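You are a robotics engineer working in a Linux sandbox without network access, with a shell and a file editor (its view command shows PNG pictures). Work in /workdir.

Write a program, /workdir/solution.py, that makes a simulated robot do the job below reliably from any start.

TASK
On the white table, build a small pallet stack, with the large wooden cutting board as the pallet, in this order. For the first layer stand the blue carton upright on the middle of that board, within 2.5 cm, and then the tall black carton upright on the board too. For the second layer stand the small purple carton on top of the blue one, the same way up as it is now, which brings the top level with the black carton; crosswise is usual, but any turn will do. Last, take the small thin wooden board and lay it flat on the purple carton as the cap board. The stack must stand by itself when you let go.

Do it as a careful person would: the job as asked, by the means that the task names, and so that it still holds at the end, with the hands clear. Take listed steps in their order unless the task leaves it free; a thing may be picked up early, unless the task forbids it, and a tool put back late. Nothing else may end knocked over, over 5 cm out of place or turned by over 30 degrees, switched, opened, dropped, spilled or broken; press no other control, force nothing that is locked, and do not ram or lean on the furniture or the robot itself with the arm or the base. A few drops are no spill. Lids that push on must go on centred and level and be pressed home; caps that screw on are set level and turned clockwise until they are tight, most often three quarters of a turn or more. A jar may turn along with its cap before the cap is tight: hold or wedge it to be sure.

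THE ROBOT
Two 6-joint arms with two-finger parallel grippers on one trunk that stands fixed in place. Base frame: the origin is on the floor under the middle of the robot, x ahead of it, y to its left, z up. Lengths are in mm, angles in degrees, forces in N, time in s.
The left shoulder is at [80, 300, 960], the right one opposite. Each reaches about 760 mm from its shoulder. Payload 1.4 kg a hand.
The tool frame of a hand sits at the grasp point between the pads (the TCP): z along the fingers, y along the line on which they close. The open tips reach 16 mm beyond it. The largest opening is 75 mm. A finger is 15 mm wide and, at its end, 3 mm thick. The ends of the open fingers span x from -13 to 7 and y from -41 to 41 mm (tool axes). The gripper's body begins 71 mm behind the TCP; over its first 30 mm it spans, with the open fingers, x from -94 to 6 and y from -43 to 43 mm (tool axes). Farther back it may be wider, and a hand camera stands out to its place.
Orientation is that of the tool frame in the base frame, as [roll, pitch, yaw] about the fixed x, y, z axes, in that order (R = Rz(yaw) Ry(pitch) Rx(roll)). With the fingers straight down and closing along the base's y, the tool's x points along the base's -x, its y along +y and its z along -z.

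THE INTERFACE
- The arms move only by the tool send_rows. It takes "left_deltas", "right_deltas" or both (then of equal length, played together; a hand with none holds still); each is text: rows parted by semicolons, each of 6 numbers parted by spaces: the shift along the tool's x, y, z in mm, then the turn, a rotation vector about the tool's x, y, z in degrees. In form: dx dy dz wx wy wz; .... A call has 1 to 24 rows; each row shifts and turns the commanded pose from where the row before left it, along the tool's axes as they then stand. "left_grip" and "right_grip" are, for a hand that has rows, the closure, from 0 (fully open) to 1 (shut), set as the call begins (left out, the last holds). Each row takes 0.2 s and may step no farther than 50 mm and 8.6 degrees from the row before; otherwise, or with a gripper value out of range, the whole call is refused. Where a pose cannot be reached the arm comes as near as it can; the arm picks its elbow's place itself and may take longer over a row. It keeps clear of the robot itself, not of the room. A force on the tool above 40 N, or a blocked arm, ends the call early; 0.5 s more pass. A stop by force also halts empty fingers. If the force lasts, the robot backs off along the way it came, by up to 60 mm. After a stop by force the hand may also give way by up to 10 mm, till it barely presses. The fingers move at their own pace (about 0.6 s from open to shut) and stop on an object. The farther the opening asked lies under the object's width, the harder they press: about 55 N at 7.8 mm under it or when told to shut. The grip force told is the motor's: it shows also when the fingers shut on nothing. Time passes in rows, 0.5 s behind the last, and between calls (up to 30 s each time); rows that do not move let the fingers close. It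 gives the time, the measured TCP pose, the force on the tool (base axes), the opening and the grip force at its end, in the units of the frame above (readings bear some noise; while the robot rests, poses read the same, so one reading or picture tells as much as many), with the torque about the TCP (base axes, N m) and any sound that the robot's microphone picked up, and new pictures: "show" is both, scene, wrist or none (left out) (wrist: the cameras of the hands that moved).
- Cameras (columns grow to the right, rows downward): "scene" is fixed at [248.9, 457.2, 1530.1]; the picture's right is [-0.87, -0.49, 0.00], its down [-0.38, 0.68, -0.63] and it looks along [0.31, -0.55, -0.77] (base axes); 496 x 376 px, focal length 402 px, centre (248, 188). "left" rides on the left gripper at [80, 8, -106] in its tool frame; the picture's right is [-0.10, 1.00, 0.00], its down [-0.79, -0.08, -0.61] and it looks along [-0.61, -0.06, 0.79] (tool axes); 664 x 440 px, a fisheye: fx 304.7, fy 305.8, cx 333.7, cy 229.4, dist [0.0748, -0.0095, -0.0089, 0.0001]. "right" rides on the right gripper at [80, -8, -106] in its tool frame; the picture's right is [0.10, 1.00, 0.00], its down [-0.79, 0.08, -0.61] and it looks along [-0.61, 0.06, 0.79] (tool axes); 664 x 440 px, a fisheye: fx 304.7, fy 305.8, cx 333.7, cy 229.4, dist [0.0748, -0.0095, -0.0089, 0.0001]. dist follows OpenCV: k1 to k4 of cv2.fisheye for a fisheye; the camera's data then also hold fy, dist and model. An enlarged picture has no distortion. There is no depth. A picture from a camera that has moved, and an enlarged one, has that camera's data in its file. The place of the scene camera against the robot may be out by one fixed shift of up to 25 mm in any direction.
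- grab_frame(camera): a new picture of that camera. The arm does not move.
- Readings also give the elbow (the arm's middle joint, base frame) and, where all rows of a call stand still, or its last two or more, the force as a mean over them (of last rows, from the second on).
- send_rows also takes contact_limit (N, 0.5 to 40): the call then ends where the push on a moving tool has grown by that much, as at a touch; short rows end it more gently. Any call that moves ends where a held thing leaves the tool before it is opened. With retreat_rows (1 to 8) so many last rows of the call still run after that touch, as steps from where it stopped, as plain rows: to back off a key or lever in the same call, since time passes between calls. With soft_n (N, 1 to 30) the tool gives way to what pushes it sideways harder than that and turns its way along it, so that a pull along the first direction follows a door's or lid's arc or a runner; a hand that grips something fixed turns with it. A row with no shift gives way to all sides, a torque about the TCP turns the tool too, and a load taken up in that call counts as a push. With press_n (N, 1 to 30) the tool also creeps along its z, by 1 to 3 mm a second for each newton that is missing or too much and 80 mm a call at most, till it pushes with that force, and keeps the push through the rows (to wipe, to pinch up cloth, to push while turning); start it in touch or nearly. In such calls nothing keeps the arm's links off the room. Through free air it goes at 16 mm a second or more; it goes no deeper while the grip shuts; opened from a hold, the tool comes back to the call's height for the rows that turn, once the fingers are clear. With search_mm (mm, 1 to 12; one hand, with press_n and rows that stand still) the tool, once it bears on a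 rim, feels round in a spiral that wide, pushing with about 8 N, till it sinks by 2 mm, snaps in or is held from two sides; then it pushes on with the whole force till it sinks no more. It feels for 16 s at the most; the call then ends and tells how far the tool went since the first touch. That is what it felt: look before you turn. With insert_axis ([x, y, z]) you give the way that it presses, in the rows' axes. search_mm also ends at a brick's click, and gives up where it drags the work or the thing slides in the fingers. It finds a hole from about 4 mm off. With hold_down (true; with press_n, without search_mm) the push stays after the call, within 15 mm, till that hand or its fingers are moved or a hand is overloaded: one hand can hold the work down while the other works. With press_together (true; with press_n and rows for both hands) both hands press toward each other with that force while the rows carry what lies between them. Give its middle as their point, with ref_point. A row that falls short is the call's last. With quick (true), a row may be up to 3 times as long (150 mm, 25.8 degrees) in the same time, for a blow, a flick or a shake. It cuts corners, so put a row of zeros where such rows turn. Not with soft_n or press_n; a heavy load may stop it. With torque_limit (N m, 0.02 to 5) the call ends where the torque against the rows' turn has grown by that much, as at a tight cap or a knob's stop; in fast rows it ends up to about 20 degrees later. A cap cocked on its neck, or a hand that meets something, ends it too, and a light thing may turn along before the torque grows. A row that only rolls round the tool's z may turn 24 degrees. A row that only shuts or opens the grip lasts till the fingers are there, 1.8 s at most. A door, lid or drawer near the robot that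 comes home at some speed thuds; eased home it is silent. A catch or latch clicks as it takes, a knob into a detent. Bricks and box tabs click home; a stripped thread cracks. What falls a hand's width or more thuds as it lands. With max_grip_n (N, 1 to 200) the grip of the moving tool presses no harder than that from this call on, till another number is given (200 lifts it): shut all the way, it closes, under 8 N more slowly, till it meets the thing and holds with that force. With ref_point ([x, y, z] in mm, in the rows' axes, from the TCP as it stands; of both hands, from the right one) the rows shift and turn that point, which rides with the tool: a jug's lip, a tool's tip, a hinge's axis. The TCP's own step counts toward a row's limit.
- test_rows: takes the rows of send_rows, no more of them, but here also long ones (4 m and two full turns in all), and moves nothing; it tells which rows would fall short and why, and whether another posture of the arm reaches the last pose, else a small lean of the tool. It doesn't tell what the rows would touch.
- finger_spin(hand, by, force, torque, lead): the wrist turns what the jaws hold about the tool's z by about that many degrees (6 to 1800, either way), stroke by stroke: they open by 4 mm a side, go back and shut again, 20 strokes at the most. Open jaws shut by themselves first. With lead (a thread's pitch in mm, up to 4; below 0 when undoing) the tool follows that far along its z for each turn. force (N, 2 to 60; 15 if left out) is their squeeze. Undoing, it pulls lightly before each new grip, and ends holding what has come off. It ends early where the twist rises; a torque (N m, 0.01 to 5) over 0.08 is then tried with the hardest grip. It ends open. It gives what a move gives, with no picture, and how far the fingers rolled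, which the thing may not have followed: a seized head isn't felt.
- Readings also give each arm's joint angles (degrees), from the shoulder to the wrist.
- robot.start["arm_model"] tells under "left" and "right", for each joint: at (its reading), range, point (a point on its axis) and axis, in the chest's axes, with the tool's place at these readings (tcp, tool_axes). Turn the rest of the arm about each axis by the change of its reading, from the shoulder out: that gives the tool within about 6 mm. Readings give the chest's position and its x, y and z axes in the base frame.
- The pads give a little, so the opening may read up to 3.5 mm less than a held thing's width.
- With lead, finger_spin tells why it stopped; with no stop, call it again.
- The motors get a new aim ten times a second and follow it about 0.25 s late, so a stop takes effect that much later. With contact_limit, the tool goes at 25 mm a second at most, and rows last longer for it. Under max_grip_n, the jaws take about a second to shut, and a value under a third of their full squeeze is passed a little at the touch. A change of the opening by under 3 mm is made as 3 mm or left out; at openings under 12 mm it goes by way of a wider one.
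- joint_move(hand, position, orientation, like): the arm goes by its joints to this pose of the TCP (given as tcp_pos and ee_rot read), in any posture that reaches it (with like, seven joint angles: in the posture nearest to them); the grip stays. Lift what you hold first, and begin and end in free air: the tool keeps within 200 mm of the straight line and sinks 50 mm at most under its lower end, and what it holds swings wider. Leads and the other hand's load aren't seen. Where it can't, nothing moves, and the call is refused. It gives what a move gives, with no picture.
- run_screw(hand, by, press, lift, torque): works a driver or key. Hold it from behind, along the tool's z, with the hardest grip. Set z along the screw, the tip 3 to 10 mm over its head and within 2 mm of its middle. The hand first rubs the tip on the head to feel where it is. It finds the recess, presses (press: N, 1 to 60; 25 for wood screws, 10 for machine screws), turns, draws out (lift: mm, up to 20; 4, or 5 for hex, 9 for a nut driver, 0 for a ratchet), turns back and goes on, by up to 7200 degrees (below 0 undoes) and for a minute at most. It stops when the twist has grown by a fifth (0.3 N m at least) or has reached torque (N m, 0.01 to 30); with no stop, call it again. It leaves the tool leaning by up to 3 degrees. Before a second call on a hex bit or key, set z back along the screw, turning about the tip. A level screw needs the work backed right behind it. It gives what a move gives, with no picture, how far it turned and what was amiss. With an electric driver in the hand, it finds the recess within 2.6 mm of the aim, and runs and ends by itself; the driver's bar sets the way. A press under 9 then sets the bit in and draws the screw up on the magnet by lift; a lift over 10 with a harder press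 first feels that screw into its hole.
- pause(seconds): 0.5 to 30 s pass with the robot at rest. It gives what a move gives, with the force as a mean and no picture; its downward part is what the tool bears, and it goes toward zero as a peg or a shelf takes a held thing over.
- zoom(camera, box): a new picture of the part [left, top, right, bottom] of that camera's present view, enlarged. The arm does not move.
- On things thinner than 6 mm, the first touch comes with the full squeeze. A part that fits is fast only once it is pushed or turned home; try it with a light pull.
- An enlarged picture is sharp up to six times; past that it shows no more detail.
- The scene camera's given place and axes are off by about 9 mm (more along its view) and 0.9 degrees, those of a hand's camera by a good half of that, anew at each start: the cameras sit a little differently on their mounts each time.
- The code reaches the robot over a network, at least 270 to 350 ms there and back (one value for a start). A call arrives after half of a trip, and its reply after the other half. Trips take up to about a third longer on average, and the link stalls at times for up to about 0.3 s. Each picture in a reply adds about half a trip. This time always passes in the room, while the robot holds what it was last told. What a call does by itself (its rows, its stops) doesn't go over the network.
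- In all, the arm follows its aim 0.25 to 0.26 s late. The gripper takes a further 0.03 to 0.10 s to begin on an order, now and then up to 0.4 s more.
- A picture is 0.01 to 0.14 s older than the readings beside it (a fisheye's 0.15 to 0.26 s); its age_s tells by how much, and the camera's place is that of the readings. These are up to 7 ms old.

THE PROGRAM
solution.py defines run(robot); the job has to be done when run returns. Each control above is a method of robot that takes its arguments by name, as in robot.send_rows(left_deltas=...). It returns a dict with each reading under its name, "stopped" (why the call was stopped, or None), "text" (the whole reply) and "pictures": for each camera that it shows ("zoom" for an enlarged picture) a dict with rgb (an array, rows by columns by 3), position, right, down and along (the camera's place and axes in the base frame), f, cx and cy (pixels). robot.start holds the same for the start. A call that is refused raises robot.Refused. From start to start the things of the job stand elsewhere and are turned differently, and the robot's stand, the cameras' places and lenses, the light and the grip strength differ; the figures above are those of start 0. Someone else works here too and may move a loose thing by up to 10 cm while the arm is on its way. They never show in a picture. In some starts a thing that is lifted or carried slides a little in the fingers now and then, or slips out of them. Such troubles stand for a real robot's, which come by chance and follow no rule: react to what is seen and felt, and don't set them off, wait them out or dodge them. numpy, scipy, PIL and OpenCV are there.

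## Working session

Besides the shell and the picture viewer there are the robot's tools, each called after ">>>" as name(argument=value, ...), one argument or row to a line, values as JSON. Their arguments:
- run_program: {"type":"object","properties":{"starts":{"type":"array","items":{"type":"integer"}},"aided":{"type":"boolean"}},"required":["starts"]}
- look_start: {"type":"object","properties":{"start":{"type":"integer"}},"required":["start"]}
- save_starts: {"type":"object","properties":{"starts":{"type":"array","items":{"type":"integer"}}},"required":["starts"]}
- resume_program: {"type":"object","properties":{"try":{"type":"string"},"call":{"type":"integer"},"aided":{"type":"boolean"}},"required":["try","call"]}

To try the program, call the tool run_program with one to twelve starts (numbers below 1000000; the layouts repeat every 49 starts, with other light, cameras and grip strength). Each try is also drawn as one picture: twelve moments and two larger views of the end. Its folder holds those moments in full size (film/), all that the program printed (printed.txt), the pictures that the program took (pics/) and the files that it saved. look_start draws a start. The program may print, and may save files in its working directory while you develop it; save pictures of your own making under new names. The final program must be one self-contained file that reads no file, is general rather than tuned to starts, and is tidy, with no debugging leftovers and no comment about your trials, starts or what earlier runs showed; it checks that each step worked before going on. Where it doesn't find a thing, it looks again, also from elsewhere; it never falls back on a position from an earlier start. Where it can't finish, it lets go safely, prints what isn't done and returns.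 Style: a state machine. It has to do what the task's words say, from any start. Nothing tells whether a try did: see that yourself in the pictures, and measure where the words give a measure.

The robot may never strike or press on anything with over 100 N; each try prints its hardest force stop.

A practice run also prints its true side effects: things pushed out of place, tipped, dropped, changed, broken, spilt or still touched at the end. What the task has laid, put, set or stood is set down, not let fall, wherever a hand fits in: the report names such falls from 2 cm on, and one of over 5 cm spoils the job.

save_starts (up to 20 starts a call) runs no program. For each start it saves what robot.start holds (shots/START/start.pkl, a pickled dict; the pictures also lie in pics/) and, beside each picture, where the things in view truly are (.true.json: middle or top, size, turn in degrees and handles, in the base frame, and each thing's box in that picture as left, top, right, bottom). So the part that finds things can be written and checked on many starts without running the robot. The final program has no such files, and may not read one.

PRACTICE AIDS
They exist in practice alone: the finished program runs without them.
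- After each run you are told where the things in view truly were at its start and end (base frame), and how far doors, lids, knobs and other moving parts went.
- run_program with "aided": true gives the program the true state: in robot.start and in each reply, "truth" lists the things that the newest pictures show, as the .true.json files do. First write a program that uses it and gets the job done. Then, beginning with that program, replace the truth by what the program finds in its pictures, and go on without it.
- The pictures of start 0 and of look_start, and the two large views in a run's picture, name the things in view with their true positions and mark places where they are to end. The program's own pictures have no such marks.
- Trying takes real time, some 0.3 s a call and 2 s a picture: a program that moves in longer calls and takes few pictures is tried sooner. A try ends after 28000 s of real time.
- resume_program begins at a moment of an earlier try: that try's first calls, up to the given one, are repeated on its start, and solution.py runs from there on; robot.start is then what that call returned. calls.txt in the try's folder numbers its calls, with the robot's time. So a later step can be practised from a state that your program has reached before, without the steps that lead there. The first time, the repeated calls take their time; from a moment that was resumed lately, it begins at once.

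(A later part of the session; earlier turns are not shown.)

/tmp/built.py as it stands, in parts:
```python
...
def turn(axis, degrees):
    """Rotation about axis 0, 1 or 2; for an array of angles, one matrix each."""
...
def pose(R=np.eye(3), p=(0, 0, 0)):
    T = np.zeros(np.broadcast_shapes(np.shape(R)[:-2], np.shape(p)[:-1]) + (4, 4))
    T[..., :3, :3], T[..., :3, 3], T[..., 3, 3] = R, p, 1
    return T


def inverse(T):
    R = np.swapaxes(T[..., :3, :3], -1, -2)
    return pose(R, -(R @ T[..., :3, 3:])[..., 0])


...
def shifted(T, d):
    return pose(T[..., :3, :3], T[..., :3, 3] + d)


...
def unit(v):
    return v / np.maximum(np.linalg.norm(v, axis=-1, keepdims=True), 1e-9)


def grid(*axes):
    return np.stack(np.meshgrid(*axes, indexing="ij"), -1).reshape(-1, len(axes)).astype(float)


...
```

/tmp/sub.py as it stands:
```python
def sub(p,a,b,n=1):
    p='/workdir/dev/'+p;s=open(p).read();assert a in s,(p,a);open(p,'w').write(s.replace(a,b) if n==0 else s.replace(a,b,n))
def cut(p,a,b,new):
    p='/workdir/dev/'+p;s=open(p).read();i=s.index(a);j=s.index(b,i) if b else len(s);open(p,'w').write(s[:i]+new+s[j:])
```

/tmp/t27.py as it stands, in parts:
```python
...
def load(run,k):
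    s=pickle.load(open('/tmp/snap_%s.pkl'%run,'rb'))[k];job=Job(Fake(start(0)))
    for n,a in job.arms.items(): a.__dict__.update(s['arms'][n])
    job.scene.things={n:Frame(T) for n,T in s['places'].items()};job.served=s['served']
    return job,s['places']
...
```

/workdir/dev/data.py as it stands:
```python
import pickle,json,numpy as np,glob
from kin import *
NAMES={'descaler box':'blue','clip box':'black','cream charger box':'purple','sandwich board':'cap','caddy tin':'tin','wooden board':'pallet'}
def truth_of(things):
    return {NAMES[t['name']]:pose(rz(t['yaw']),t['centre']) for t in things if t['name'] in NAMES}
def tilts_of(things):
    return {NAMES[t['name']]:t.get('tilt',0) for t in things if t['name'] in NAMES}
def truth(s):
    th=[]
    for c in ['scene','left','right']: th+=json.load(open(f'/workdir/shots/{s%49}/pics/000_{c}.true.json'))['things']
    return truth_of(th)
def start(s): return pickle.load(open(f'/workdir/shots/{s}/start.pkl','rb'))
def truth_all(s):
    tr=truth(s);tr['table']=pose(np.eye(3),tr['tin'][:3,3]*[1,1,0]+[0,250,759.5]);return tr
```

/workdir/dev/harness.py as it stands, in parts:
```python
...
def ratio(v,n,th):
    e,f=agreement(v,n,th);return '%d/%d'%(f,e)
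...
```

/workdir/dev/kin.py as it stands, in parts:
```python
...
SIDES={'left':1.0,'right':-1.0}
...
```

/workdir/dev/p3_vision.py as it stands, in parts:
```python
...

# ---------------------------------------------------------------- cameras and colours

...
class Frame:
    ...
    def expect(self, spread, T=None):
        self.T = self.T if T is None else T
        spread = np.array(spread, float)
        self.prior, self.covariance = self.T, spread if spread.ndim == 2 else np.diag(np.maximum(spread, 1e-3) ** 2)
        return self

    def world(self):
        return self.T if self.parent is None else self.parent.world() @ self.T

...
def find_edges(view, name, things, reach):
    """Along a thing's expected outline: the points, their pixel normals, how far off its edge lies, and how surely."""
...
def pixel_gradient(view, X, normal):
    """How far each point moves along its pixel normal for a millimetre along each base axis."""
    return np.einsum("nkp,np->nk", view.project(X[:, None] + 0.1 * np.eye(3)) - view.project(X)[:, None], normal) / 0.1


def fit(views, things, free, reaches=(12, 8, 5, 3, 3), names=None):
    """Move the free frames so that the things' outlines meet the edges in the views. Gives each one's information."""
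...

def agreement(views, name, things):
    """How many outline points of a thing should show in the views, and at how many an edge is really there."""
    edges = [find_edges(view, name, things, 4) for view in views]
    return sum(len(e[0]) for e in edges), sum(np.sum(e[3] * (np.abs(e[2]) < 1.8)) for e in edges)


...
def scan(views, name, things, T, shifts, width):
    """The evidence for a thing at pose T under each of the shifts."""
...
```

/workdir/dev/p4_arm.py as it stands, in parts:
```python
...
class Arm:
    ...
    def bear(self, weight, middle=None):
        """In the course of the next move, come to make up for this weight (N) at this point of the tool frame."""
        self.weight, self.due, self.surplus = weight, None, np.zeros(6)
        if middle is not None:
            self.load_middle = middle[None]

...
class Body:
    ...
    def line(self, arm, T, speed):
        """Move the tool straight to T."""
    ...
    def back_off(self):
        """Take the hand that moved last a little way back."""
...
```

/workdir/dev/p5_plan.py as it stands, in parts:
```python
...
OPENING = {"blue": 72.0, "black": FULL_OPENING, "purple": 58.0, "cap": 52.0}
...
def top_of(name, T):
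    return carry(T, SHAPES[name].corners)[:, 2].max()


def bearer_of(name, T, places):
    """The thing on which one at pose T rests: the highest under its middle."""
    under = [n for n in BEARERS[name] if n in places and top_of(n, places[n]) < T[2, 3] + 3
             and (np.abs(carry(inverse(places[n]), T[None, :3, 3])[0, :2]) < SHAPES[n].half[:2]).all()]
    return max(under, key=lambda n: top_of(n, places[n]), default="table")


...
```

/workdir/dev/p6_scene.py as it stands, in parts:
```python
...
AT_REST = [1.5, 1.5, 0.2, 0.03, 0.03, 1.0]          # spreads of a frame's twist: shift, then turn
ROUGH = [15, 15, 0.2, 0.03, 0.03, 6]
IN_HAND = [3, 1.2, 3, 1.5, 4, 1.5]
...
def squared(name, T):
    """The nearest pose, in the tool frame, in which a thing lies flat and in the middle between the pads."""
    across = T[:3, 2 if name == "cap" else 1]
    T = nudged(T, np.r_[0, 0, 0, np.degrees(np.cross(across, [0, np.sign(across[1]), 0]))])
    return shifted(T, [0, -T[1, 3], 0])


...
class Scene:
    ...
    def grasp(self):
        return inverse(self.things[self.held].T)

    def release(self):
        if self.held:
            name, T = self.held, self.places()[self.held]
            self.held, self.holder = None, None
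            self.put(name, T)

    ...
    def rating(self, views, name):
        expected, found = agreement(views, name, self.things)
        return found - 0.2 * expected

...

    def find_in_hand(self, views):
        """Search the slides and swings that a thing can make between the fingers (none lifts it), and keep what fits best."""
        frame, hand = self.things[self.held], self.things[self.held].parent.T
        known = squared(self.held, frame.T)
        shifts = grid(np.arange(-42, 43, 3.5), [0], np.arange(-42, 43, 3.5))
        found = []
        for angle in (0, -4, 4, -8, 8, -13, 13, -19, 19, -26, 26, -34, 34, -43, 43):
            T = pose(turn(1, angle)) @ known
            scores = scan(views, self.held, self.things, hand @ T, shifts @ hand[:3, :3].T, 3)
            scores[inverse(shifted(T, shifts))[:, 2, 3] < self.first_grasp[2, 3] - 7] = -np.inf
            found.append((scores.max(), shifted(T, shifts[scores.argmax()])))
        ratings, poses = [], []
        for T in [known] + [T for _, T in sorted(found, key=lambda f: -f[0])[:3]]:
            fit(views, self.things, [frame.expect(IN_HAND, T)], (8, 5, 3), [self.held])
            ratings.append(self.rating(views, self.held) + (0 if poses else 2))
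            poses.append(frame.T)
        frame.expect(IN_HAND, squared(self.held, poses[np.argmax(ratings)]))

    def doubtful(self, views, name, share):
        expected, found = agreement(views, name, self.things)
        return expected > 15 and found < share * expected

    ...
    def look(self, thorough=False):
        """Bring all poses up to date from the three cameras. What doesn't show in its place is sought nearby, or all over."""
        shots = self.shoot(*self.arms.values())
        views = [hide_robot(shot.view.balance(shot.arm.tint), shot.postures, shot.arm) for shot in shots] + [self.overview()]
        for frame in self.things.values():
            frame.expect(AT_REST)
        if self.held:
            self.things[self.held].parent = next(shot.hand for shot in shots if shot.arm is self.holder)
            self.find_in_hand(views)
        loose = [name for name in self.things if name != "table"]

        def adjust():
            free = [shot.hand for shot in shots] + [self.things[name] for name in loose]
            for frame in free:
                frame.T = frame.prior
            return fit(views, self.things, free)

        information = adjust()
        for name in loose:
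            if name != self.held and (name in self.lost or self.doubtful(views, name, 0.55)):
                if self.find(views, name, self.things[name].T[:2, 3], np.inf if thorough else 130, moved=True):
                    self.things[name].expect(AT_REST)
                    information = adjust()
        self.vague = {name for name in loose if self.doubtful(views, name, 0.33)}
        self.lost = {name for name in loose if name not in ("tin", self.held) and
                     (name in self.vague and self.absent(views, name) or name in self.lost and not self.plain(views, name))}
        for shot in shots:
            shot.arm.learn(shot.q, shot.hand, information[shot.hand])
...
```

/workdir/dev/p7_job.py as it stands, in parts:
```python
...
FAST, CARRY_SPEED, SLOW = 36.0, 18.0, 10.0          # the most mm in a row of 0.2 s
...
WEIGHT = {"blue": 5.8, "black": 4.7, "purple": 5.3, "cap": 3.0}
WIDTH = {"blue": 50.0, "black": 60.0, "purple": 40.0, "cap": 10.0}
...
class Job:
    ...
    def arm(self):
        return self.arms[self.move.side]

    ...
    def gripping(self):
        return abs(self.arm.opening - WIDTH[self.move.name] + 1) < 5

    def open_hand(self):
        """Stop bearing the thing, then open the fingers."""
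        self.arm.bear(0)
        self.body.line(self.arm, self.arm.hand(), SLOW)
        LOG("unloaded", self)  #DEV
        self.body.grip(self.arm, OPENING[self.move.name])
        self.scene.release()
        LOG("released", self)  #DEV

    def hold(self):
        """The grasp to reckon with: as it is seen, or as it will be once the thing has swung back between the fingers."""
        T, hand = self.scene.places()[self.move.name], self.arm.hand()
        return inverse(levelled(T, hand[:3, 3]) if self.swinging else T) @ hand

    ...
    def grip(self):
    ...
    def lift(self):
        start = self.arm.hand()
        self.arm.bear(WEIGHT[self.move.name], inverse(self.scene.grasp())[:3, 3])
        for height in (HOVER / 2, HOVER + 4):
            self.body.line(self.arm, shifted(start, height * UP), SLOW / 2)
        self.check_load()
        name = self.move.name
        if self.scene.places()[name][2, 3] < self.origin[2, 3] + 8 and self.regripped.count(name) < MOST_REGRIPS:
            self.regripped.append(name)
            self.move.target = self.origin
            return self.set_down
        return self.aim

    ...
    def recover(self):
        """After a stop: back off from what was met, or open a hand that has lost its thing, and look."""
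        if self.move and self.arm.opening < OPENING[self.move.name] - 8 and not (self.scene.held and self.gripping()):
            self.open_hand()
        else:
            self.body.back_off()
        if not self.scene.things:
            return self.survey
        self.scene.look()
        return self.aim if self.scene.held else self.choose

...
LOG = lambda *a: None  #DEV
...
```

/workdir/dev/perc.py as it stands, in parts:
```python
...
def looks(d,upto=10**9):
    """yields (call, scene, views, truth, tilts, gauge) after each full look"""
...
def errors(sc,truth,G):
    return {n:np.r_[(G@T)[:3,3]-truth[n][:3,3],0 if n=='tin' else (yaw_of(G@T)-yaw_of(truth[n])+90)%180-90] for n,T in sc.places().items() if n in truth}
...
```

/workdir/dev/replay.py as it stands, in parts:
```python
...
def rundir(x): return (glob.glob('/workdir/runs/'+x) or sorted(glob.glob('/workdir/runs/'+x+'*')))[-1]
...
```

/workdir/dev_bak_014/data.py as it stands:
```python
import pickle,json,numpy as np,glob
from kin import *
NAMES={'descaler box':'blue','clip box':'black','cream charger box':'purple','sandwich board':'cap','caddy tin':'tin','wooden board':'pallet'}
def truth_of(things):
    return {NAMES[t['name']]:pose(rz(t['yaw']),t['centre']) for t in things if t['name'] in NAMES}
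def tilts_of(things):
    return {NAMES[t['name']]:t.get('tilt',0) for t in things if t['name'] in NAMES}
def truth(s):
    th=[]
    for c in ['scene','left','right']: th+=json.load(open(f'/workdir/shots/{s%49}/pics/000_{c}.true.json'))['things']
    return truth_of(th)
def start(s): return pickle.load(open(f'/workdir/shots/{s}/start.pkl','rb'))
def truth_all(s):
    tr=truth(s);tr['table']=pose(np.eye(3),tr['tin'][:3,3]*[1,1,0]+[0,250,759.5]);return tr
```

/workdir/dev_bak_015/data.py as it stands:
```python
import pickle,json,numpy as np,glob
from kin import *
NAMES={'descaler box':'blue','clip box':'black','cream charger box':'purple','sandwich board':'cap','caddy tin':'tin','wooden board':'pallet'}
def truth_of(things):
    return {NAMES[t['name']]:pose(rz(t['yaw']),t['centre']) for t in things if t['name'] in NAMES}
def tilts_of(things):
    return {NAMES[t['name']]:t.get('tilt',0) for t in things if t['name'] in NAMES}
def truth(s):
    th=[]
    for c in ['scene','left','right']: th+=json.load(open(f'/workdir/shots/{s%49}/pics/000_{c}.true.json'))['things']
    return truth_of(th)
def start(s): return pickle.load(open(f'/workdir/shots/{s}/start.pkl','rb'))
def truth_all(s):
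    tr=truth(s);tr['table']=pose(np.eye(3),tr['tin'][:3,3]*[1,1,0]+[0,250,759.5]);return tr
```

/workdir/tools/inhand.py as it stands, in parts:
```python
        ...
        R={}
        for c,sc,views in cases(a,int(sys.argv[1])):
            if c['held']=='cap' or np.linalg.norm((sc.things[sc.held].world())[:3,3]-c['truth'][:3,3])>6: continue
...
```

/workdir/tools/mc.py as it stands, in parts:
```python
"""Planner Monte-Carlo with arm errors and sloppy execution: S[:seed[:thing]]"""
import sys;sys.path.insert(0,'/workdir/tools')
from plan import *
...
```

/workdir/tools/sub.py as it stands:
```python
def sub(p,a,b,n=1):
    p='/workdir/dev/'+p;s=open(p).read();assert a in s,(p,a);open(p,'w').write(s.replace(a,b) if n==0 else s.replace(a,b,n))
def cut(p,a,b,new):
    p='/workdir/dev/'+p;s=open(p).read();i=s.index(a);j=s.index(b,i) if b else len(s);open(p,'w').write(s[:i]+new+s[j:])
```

View /workdir/view/a.png

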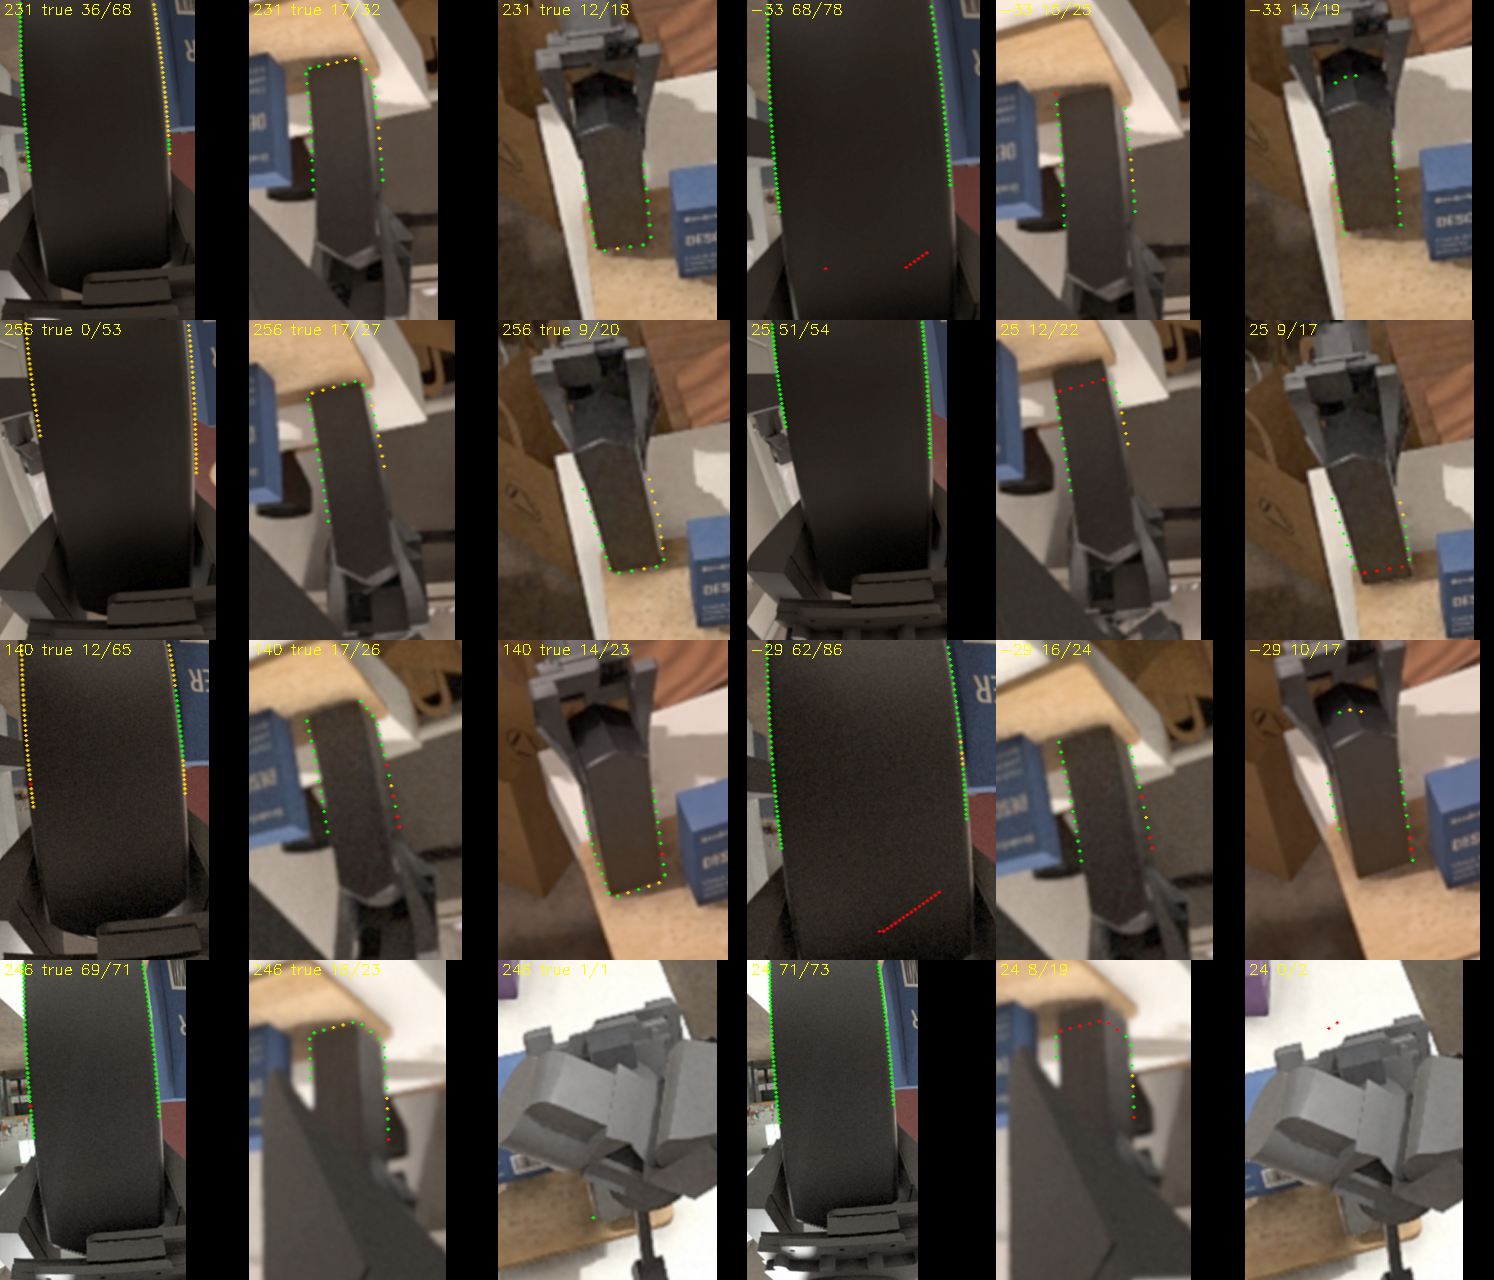

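```bash
cd /workdir; cat > /tmp/e.py <<'E'
import sys;sys.path.insert(0,'/workdir/tools')
from sub import *
cut('p6_scene.py','    def find_in_hand(self','    def doubtful(self','''    def possible(self, T):
        """Whether the held thing can lie so in the tool frame: no higher than it was taken, and not in what is below it."""
        places, hand = self.places(), self.things[self.held].parent.T
        bearer = bearer_of(self.held, places[self.held], places)
        height = (hand @ T)[..., 2, 3] - SHAPES[self.held].half[2] - top_of(bearer, places[bearer])
        return (height > -8) & (inverse(T)[..., 2, 3] > self.first_grasp[2, 3] - 7)

    def find_in_hand(self, views):
        """Search the slides and swings that a thing can make between the fingers, and keep what fits best."""
        frame, hand = self.things[self.held], self.things[self.held].parent.T
        known = squared(self.held, frame.T)
        shifts = grid(np.arange(-42, 43, 3.5), [0], np.arange(-42, 43, 3.5))
        found = []
        for angle in (0, -4, 4, -8, 8, -13, 13, -19, 19, -26, 26, -34, 34, -43, 43):
            T = pose(turn(1, angle)) @ known
            scores = scan(views, self.held, self.things, hand @ T, shifts @ hand[:3, :3].T, 3) - 999 * ~self.possible(shifted(T, shifts))
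            found.append((scores.max(), shifted(T, shifts[scores.argmax()])))
        ratings, poses = [], []
        for T in [known] + [T for _, T in sorted(found, key=lambda f: -f[0])[:3]]:
            fit(views, self.things, [frame.expect(IN_HAND, T)], (8, 5, 3), [self.held])
            ratings.append(self.rating(views, self.held) + (-999 * ~self.possible(frame.T) if poses else 2))
            poses.append(frame.T)
        frame.expect(IN_HAND, squared(self.held, poses[np.argmax(ratings)]))
        if self.held == "black":
            self.find_ends(views, known)

    def find_ends(self, views, known):
        """The tall carton's ends are out of its own camera's sight. Slide it along itself till they show in the others."""
        frame, start = self.things[self.held], self.things[self.held].T
        as_before = (inverse(start) @ known)[2, 3]
        best = (-np.inf, start)
        for slide in np.arange(-44, 45, 4):
            frame.T = T = start @ pose(p=(0, 0, as_before + slide))
            if slide == 0 or self.possible(T):
                expected, found = agreement(views, self.held, self.things, frame.world()[:3, 2])
                best = max(best, (found - 0.4 * expected - 2 * (slide != 0) - abs(slide) / 30, T), key=lambda option: option[0])
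        frame.expect(IN_HAND, best[1])

''')
cut('p3_vision.py','def agreement(','# ------','''def agreement(views, name, things, across=None):
    """How many outline points of a thing should show in the views, and at how many an edge is really there.
    With across, only the edges count that lie across this direction."""
    expected = found = 0
    for view in views:
        X, normal, offset, weight = find_edges(view, name, things, 4)
        counted = np.ones(len(X), bool) if across is None else np.abs(unit(pixel_gradient(view, X, normal)) @ across) > 0.3
        expected, found = expected + counted.sum(), found + weight[counted & (np.abs(offset) < 1.8)].sum()
    return expected, found


''')
E
python3 /tmp/e.py; sed -i "s/for c,sc,views in cases(a,int(sys.argv\[1\])):/for c,sc,views in cases(a,int(sys.argv[1]),'black'):/" tools/inhand.py
(for r in 015_start17 015_start8 015_start23 015_start27 015_start37 015_start25 014_start22 014_start8; do echo $r; done | OMP_NUM_THREADS=1 xargs -P 2 -n 1 timeout 500 python3 tools/inhand.py 2) 2>&1 | cut -c1-600
```

```text
015_start8 bla0 0/12 bla1 0/12 bla2 1/12[(73, 25)]
015_start23 bla0 0/4 bla1 0/4 bla2 0/4
015_start27 bla0 0/7 bla1 0/7 bla2 0/7
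015_start17 bla0 0/41 bla1 5/41[(84, 11), (274, 11), (319, 11), (498, 12), (528, 12)] bla2 3/41[(84, 25), (274, 25), (498, 25)]
015_start37 bla0 0/17 bla1 0/17 bla2 0/17
015_start25 bla0 0/8 bla1 0/8 bla2 0/8
014_start22 bla0 0/7 bla1 0/7 bla2 0/7
014_start8 bla0 0/7 bla1 2/7[(74, 12), (80, 12)] bla2 2/7[(74, 25), (80, 25)]
```

```bash
cd /workdir; cat > /tmp/f4.py <<'E'
import sys;sys.path.insert(0,'/workdir/dev')
from p7_job import *
from data import truth_of
import glob,pickle
np.set_printoptions(precision=1,suppress=True,linewidth=220)
for d in sorted(glob.glob('runs/'+sys.argv[1]+'_*')):
    L=pickle.load(open(d+'/log.pkl','rb'));x=[]
    for i,(n,k,r) in enumerate(L):
        for s in SIDES:
            if k.get(s+'_grip',1)<1 and L[i-1][2].get(s+'_grasp_force',0)>5:
                j=i-2
                while 'time' not in L[j][2]: j-=1
                p=[np.array(L[m][2][s+'_tcp_pos']) for m in (j,i-1,i)];w=L[i-1][2][s+'_opening'];name=min(WIDTH,key=lambda n:abs(WIDTH[n]-w-1))
                t=[truth_of(L[m][2]['truth']).get(name) for m in (j,i-1,i)]
                x.append('%s %.1f/%.1f%s'%(name[:3],(p[1]-p[0])[2],(p[2]-p[1])[2],'(%.0f,%.0f|%.0f)'%((t[1]-t[0])[2,3],(t[2]-t[1])[2,3],np.linalg.norm((t[2]-t[0])[:2,3])) if all(a is not None for a in t) else ''))
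    print(d[5:],*x)
E
python3 /tmp/f4.py 015
```

```text
015_start15 bla -0.5/-0.1(0,-1|0) blu -1.0/0.6(0,0|0) bla -0.2/-5.4(-1,0|0) pur -1.4/-1.6(0,0|1) cap -1.1/-1.4(0,-4|1)
015_start17 bla -5.1/0.7(-3,-1|3) blu -1.4/-0.3(0,0|0) bla -1.5/0.2(0,-1|1) bla -0.6/0.9(0,-2|4) pur -0.9/-0.8(-1,0|0) cap -1.1/-4.7(0,-2|1)
015_start23 blu -1.0/0.5(0,0|0) bla -0.8/0.5(0,-2|4) pur -6.0/-0.1(-5,-1|2) cap -2.0/-0.2(-1,-3|1)
015_start24 blu -1.1/0.2(0,0|1) blu -0.9/-0.5(0,0|0) bla -0.9/-0.2(0,-1|1) bla -0.4/0.2(0,-1|2) bla -2.0/0.0(-1,-1|1) pur 0.4/-1.2(0,0|0) pur -1.3/-0.6(-1,-1|0) cap -1.2/-2.2(-1,-4|1)
015_start25 bla -8.0/0.3(-8,-1|7) blu -1.6/-3.1(0,0|0) bla -1.9/0.2(0,-1|2) pur -2.2/0.3(-1,0|1) cap -0.9/-0.1(0,-1|0)
015_start26 blu -3.1/5.3(-2,0|1) bla -0.7/0.1(0,-1|3) pur -2.5/-0.6(0,-2|0) cap -1.2/-2.2(0,-9|3)
015_start27 bla -4.2/0.5(-3,-1|4) blu -1.2/0.6(0,0|1) bla -0.6/0.4(0,-1|2) pur -0.9/1.0(-1,0|1) cap -1.1/-0.5(-1,-1|0)
015_start28 blu -1.5/0.6(0,0|0) bla -1.5/0.3(0,-1|2) pur -2.4/0.7(-1,0|0) cap -1.0/-0.2(0,-1|0)
015_start31 bla -0.8/0.0(0,-1|1) blu -0.8/-4.2(0,0|0) bla -1.1/0.5(0,-1|3) pur -1.2/0.1(0,-2|0) cap -0.8/-2.1(0,-5|1)
015_start37 bla -1.2/-1.3(0,-1|1) blu -3.6/0.0(-3,0|3) bla -0.9/-4.0(0,-1|0) pur -0.7/-2.6(0,-1|0) pur -1.5/-0.1(0,-1|1) cap -1.5/-1.5(0,-1|4)
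015_start4 blu -1.7/-0.2(0,0|0) bla -0.6/0.4(0,-1|1) pur -0.3/-0.5(0,0|1) pur -1.2/-2.6(-1,0|0) cap -1.6/1.2(-1,-1|1)
015_start8 bla -6.4/0.2(-6,-1|4) blu -0.9/-0.2(0,0|0) bla -0.1/-0.6(0,-1|1) pur -0.3/0.2(0,0|0) pur -0.8/0.3(0,-1|1) cap -1.2/-1.9(-1,-5|1)
```

```bash
cd /workdir; cat > /tmp/t1.py <<'E'
import sys;sys.path.insert(0,'/workdir/dev')
from perc import *
for a in sys.argv[1:]:
    x=[]
    for i,sc,views,truth,tilts,G in looks(rundir(a)):
        e=errors(sc,truth,G)['tin'];x.append('%d:%.0f,%.0f(%s)'%(i,e[0],e[1],harness.ratio(views,'tin',sc.things)))
    print(a,*x)
E
echo 014_start11 015_start31 | OMP_NUM_THREADS=1 xargs -P 2 -n 1 timeout 500 python3 /tmp/t1.py
```

```text
014_start11 0:0,-2(123/217) 40:1,-2(21/30) 47:0,-2(26/50) 52:0,-2(26/46) 55:0,-2(21/35) 58:0,-2(22/35) 61:0,-2(15/26) 64:1,-2(25/42) 67:0,-2(40/60) 70:0,-2(44/65) 73:0,-3(49/71) 76:-0,-3(51/71) 79:0,-3(49/72) 84:0,-3(39/75) 87:1,-2(37/61) 90:1,-2(29/55) 93:1,-2(28/49) 96:0,-2(29/45) 100:0,-2(30/51) 103:0,-2(30/56) 106:0,-2(30/60) 109:0,-2(37/67) 112:0,-2(35/61) 119:-0,-2(20/37) 122:-0,-2(20/37) 125:-0,-2(19/37) 128:-0,-2(19/35) 131:-0,-2(16/32) 134:-0,-2(10/26) 138:-0,-2(11/27) 145:-0,-2(9/24) 150:-0,-2(9/24) 153:-0,-2(11/28) 156:-0,-2(13/30) 159:2,-16(18/30) 163:2,-16(13/23) 167:2,-16(12/22) 172:2,-16(22/39) 175:1,-16(24/39) 178:1,-16(23/38) 181:1,-16(24/39) 188:15,8(15/40) 191:1,-3(21/38) 195:1,-3(25/46) 198:1,-3(32/72) 201:0,-3(36/78) 204:0,-3(36/65) 207:0,-3(30/53) 211:-0,-3(30/54) 214:-0,-3(43/74) 217:-0,-3(63/102) 221:0,-2(71/104) 229:0,-3(63/90) 238:1,-2(63/104) 241:2,-2(54/102) 244:2,-1(53/79) 247:1,-2(23/50) 250:0,-2(37/64) 253:0,-3(50/86) 256:1,-3(43/79) 259:0,-2(35/57) 262:0,-2(19/31) 265:0,-2(18/31) 268:0,-2(17/32) 273:0,-2(33/51) 276:1,-3(17/32) 279:1,-3(17/32) 282:1,-3(18/32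) 285:1,-2(17/32) 292:1,-3(22/30) 295:0,-4(20/29) 298:-0,-3(28/43) 301:-1,-1(51/69) 304:-1,-1(49/69) 307:-1,-1(45/68) 310:-1,-1(42/55) 314:-1,-1(49/68) 318:-0,-1(53/84) 323:-0,0(56/98) 331:-0,-0(54/95) 334:-1,-0(49/87) 337:-1,1(46/82) 340:-1,1(38/74) 343:0,0(39/73) 346:-1,-2(29/40) 349:-1,-2(14/21) 352:-0,-1(10/17) 355:-0,-1(12/18) 358:-0,-1(13/19) 363:-0,-1(14/19) 366:-0,-2(16/24) 369:-0,-2(13/24) 375:-0,-2(28/46)
015_start31 0:-0,-1(117/200) 49:0,-0(28/49) 58:0,-0(30/49) 65:0,0(28/49) 68:0,0(28/49) 71:0,0(28/49) 74:-0,-0(41/74) 77:-0,-0(38/72) 80:-0,-0(38/72) 83:0,-0(35/72) 88:0,-0(36/69) 91:0,-0(39/69) 95:0,-0(40/69) 98:0,-0(38/70) 103:0,-0(30/52) 106:0,-0(28/49) 109:0,-0(29/49) 112:0,-0(30/49) 115:0,0(30/49) 118:0,0(27/44) 121:0,0(25/44) 124:0,0(24/43) 127:0,1(22/36) 130:0,0(25/41) 133:0,0(28/47) 137:0,0(29/49) 142:0,0(26/41) 151:0,0(20/35) 154:0,0(21/36) 157:0,-0(24/43) 160:1,0(34/55) 163:0,-0(40/70) 166:-0,-1(59/94) 169:-0,-1(59/94) 172:-0,-1(58/93) 175:0,-0(56/93) 181:0,-0(50/73) 184:0,-0(54/77) 187:0,-0(54/78) 190:0,-0(44/67) 195:1,0(32/54) 198:1,0(34/57) 201:1,0(32/55) 204:1,0(32/53) 207:1,0(32/57) 210:0,0(32/55) 213:0,0(30/53) 216:0,0(30/51) 219:0,0(28/50) 222:1,0(29/50) 226:0,0(27/48) 229:1,0(27/48) 233:1,0(28/48) 244:1,0(29/56) 252:1,0(30/56) 255:1,0(33/58) 258:1,0(28/50) 261:0,0(27/48) 264:0,0(28/49) 267:0,0(23/41) 270:0,0(26/44) 274:1,0(26/43) 279:0,0(28/49) 282:0,0(28/48) 288:0,0(15/33) 291:0,-0(21/50) 294:0,0(35/57) 297:1,0(41/61) 300:0,-0(36/55) 303:0,-1(32/48) 307:0,-1(35/49) 312:0,-1(20/36) 319:0,-0(29/48) 322:1,1(26/48) 325:1,1(9/23) 328:0,-1(24/43) 331:0,-1(33/63) 334:0,-1(34/59) 337:0,-1(35/56) 340:1,-2(26/42) 344:1,-2(30/44) 348:1,-2(30/44) 353:1,-1(31/50) 356:0,-1(20/34) 359:1,-0(16/28) 364:1,-0(16/26) 367:0,-0(19/32) 370:0,-0(21/38) 373:3,-7(28/46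) 377:2,-7(33/52) 380:3,-7(39/57) 383:3,-8(30/44) 386:3,-9(30/41) 389:4,-10(41/59) 393:5,-12(34/59) 398:2,-13(44/93) 406:1,-11(56/93) 409:1,-10(40/81) 412:2,-9(41/74) 415:3,-9(35/69) 418:4,-8(27/65) 421:1,-0(35/63) 424:0,-1(34/59) 427:-0,-1(31/59) 430:0,-1(31/59) 433:0,-1(32/58) 436:1,-1(27/52) 439:1,-1(29/52) 445:1,-1(19/43) 448:0,-1(11/26) 452:0,-1(11/26) 455:1,-1(24/50) 458:1,-1(32/65) 461:1,-1(38/73) 467:0,-0(26/55)
```

```bash
cd /workdir; cat > /tmp/e.py <<'E'
import sys;sys.path.insert(0,'/workdir/tools')
from sub import *
sub('p6_scene.py','''ROUGH = [15,''','''UNTOUCHED = [0.2, 0.2, 0.2, 0.03, 0.03, 1.0]
ROUGH = [15,''')
sub('p6_scene.py','''        for frame in self.things.values():
            frame.expect(AT_REST)
''','''        for name, frame in self.things.items():
            frame.expect(UNTOUCHED if name == "tin" else AT_REST)
''')
sub('p6_scene.py','self.doubtful(views, name, 0.55)):','self.doubtful(views, name, 0.3 if name == "tin" else 0.55)):')
cut('p7_job.py','    def open_hand(self','    def hold(self','''    def bear_load(self):
        self.arm.bear(WEIGHT[self.move.name], inverse(self.scene.grasp())[:3, 3])

    def open_hand(self):
        """Stop bearing the thing, so that it sinks till it rests; then open the fingers."""
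        for _ in range(4):
            start = self.arm.hand()
            self.arm.bear(0)
            self.body.line(self.arm, start, SLOW)
            if self.arm.hand()[2, 3] > start[2, 3] - 4.5:
                break
        LOG("unloaded", self)  #DEV
        self.body.grip(self.arm, OPENING[self.move.name])
        self.scene.release()
        LOG("released", self)  #DEV

''')
sub('p7_job.py','''        self.arm.bear(WEIGHT[self.move.name], inverse(self.scene.grasp())[:3, 3])
        for height''','''        self.bear_load()
        for height''')
sub('p7_job.py','''        """After a stop: back off from what was met, or open a hand that has lost its thing, and look."""
        if self.move and self.arm.opening < OPENING[self.move.name] - 8 and not (self.scene.held and self.gripping()):
            self.open_hand()
''','''        """After a stop: back off from what was met, or open a hand that has lost its thing, and look."""
        if self.scene.held and self.gripping():
            self.bear_load()
            self.body.back_off()
        elif self.move and self.arm.opening < OPENING[self.move.name] - 8:
            self.open_hand()
''')
E
python3 /tmp/e.py; (for s in 37 23 26 4 0 7 13 30 33 35 36 38; do echo $s:1; done | OMP_NUM_THREADS=1 xargs -P 2 -n 1 timeout 270 python3 tools/mc.py) 2>&1 | cut -c1-400
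```

```text
23:1 30s blu l 5.9/0.9 t63 b6 d36 L26 | bla l 1.6/0.9 t62 b2 d51 L24 | pur r 2.6/1.6 t-43 b2 d28 L36 | cap r 1.9/1.3 h-38 d0/0 L38 
37:1 43s *bla r 2.6/0.9 t67 b1 d52 L73 | blu l 1.8/1.0 t71 b0 d41 L23 | bla r 1.1/1.4 t19 b0 d48 L58 | pur r 1.4/0.8 t32 b5 d23 L28 | cap r 0.9/0.7 h19 d0/0 L30 
26:1 54s blu l 1.7/0.9 t60 b2 d26 L27 | bla l 1.8/1.0 t59 b0 d56 L17 | pur r 1.3/1.1 t49 b0 d25 L41 | cap r 2.7/3.4 h-10 d10/10 L28 
4:1 61s blu l 2.9/0.9 t68 b0 d23 L33 | bla l 2.0/0.9 t58 b3 d51 L35 | ~pur r 1.4/1.0 t-20 b42 d29 | pur r 1.5/1.8 t49 b2 d29 L41 | cap r 1.3/1.5 h-40 d5/0 L39 
7:1 27s blu r 3.3/1.0 t68 b2 d42 L20 | bla l 2.0/0.9 t41 b13 d48 L22 | pur r 1.8/3.2 t-40 b10 d31 L36 | cap r 1.2/0.9 h-39 d5/0 L35 
0:1 54s *bla l 1.8/1.8 t62 b0 d49 L19 | blu l 1.1/1.4 t71 b0 d27 L45 | bla r 1.5/1.5 t61 b1 d57 L16 | pur r 1.1/1.1 t50 b0 d28 L35 | cap r 2.1/0.6 h0 d5/0 L32 
30:1 22s blu l 1.2/1.4 t60 b0 d17 L21 | bla r 1.1/0.9 t60 b1 d54 L25 | pur r 1.0/4.6 t50 b8 d22 L36 | cap r 1.2/1.5 h-30 d5/0 L34 
13:1 39s *bla l 1.2/0.9 t60 b0 d52 L53 | blu l 1.9/0.9 t72 b1 d42 L27 | bla l 1.9/0.8 t78 b2 d52 L19 | pur r 1.5/1.1 t51 b1 d30 L37 | cap r 1.3/1.2 h-39 d5/0 L45 
33:1 31s blu l 2.7/0.9 t57 b9 d39 L24 | bla r 1.6/0.9 t58 b2 d46 L21 | pur r 2.2/1.0 t43 b1 d29 L42 | cap r 1.3/1.4 h-29 d5/5 L35 
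35:1 33s *bla l 1.6/0.9 t59 b0 d53 L35 | blu l 2.2/1.0 t72 b1 d42 L28 | bla l 2.4/2.6 t56 b1 d52 L14 | pur r 1.2/0.8 t51 b1 d9 L38 | cap r 1.3/1.5 h-29 d5/0 L35 
36:1 21s blu l 1.8/3.6 t40 b0 d41 L21 | bla l 1.1/1.0 t60 b1 d44 L22 | pur r 2.1/2.5 t38 b4 d28 L32 | cap r 1.4/1.8 h-39 d5/5 L34 
38:1 58s *bla l 0.9/0.9 t60 b4 d53 L16 | blu l 3.8/0.9 t65 b2 d35 L43 | bla l 2.1/0.9 t62 b1 d52 L32 | pur r 3.5/0.9 t47 b9 d26 L35 | cap r 1.5/1.0 h-30 d5/0 L38 
```

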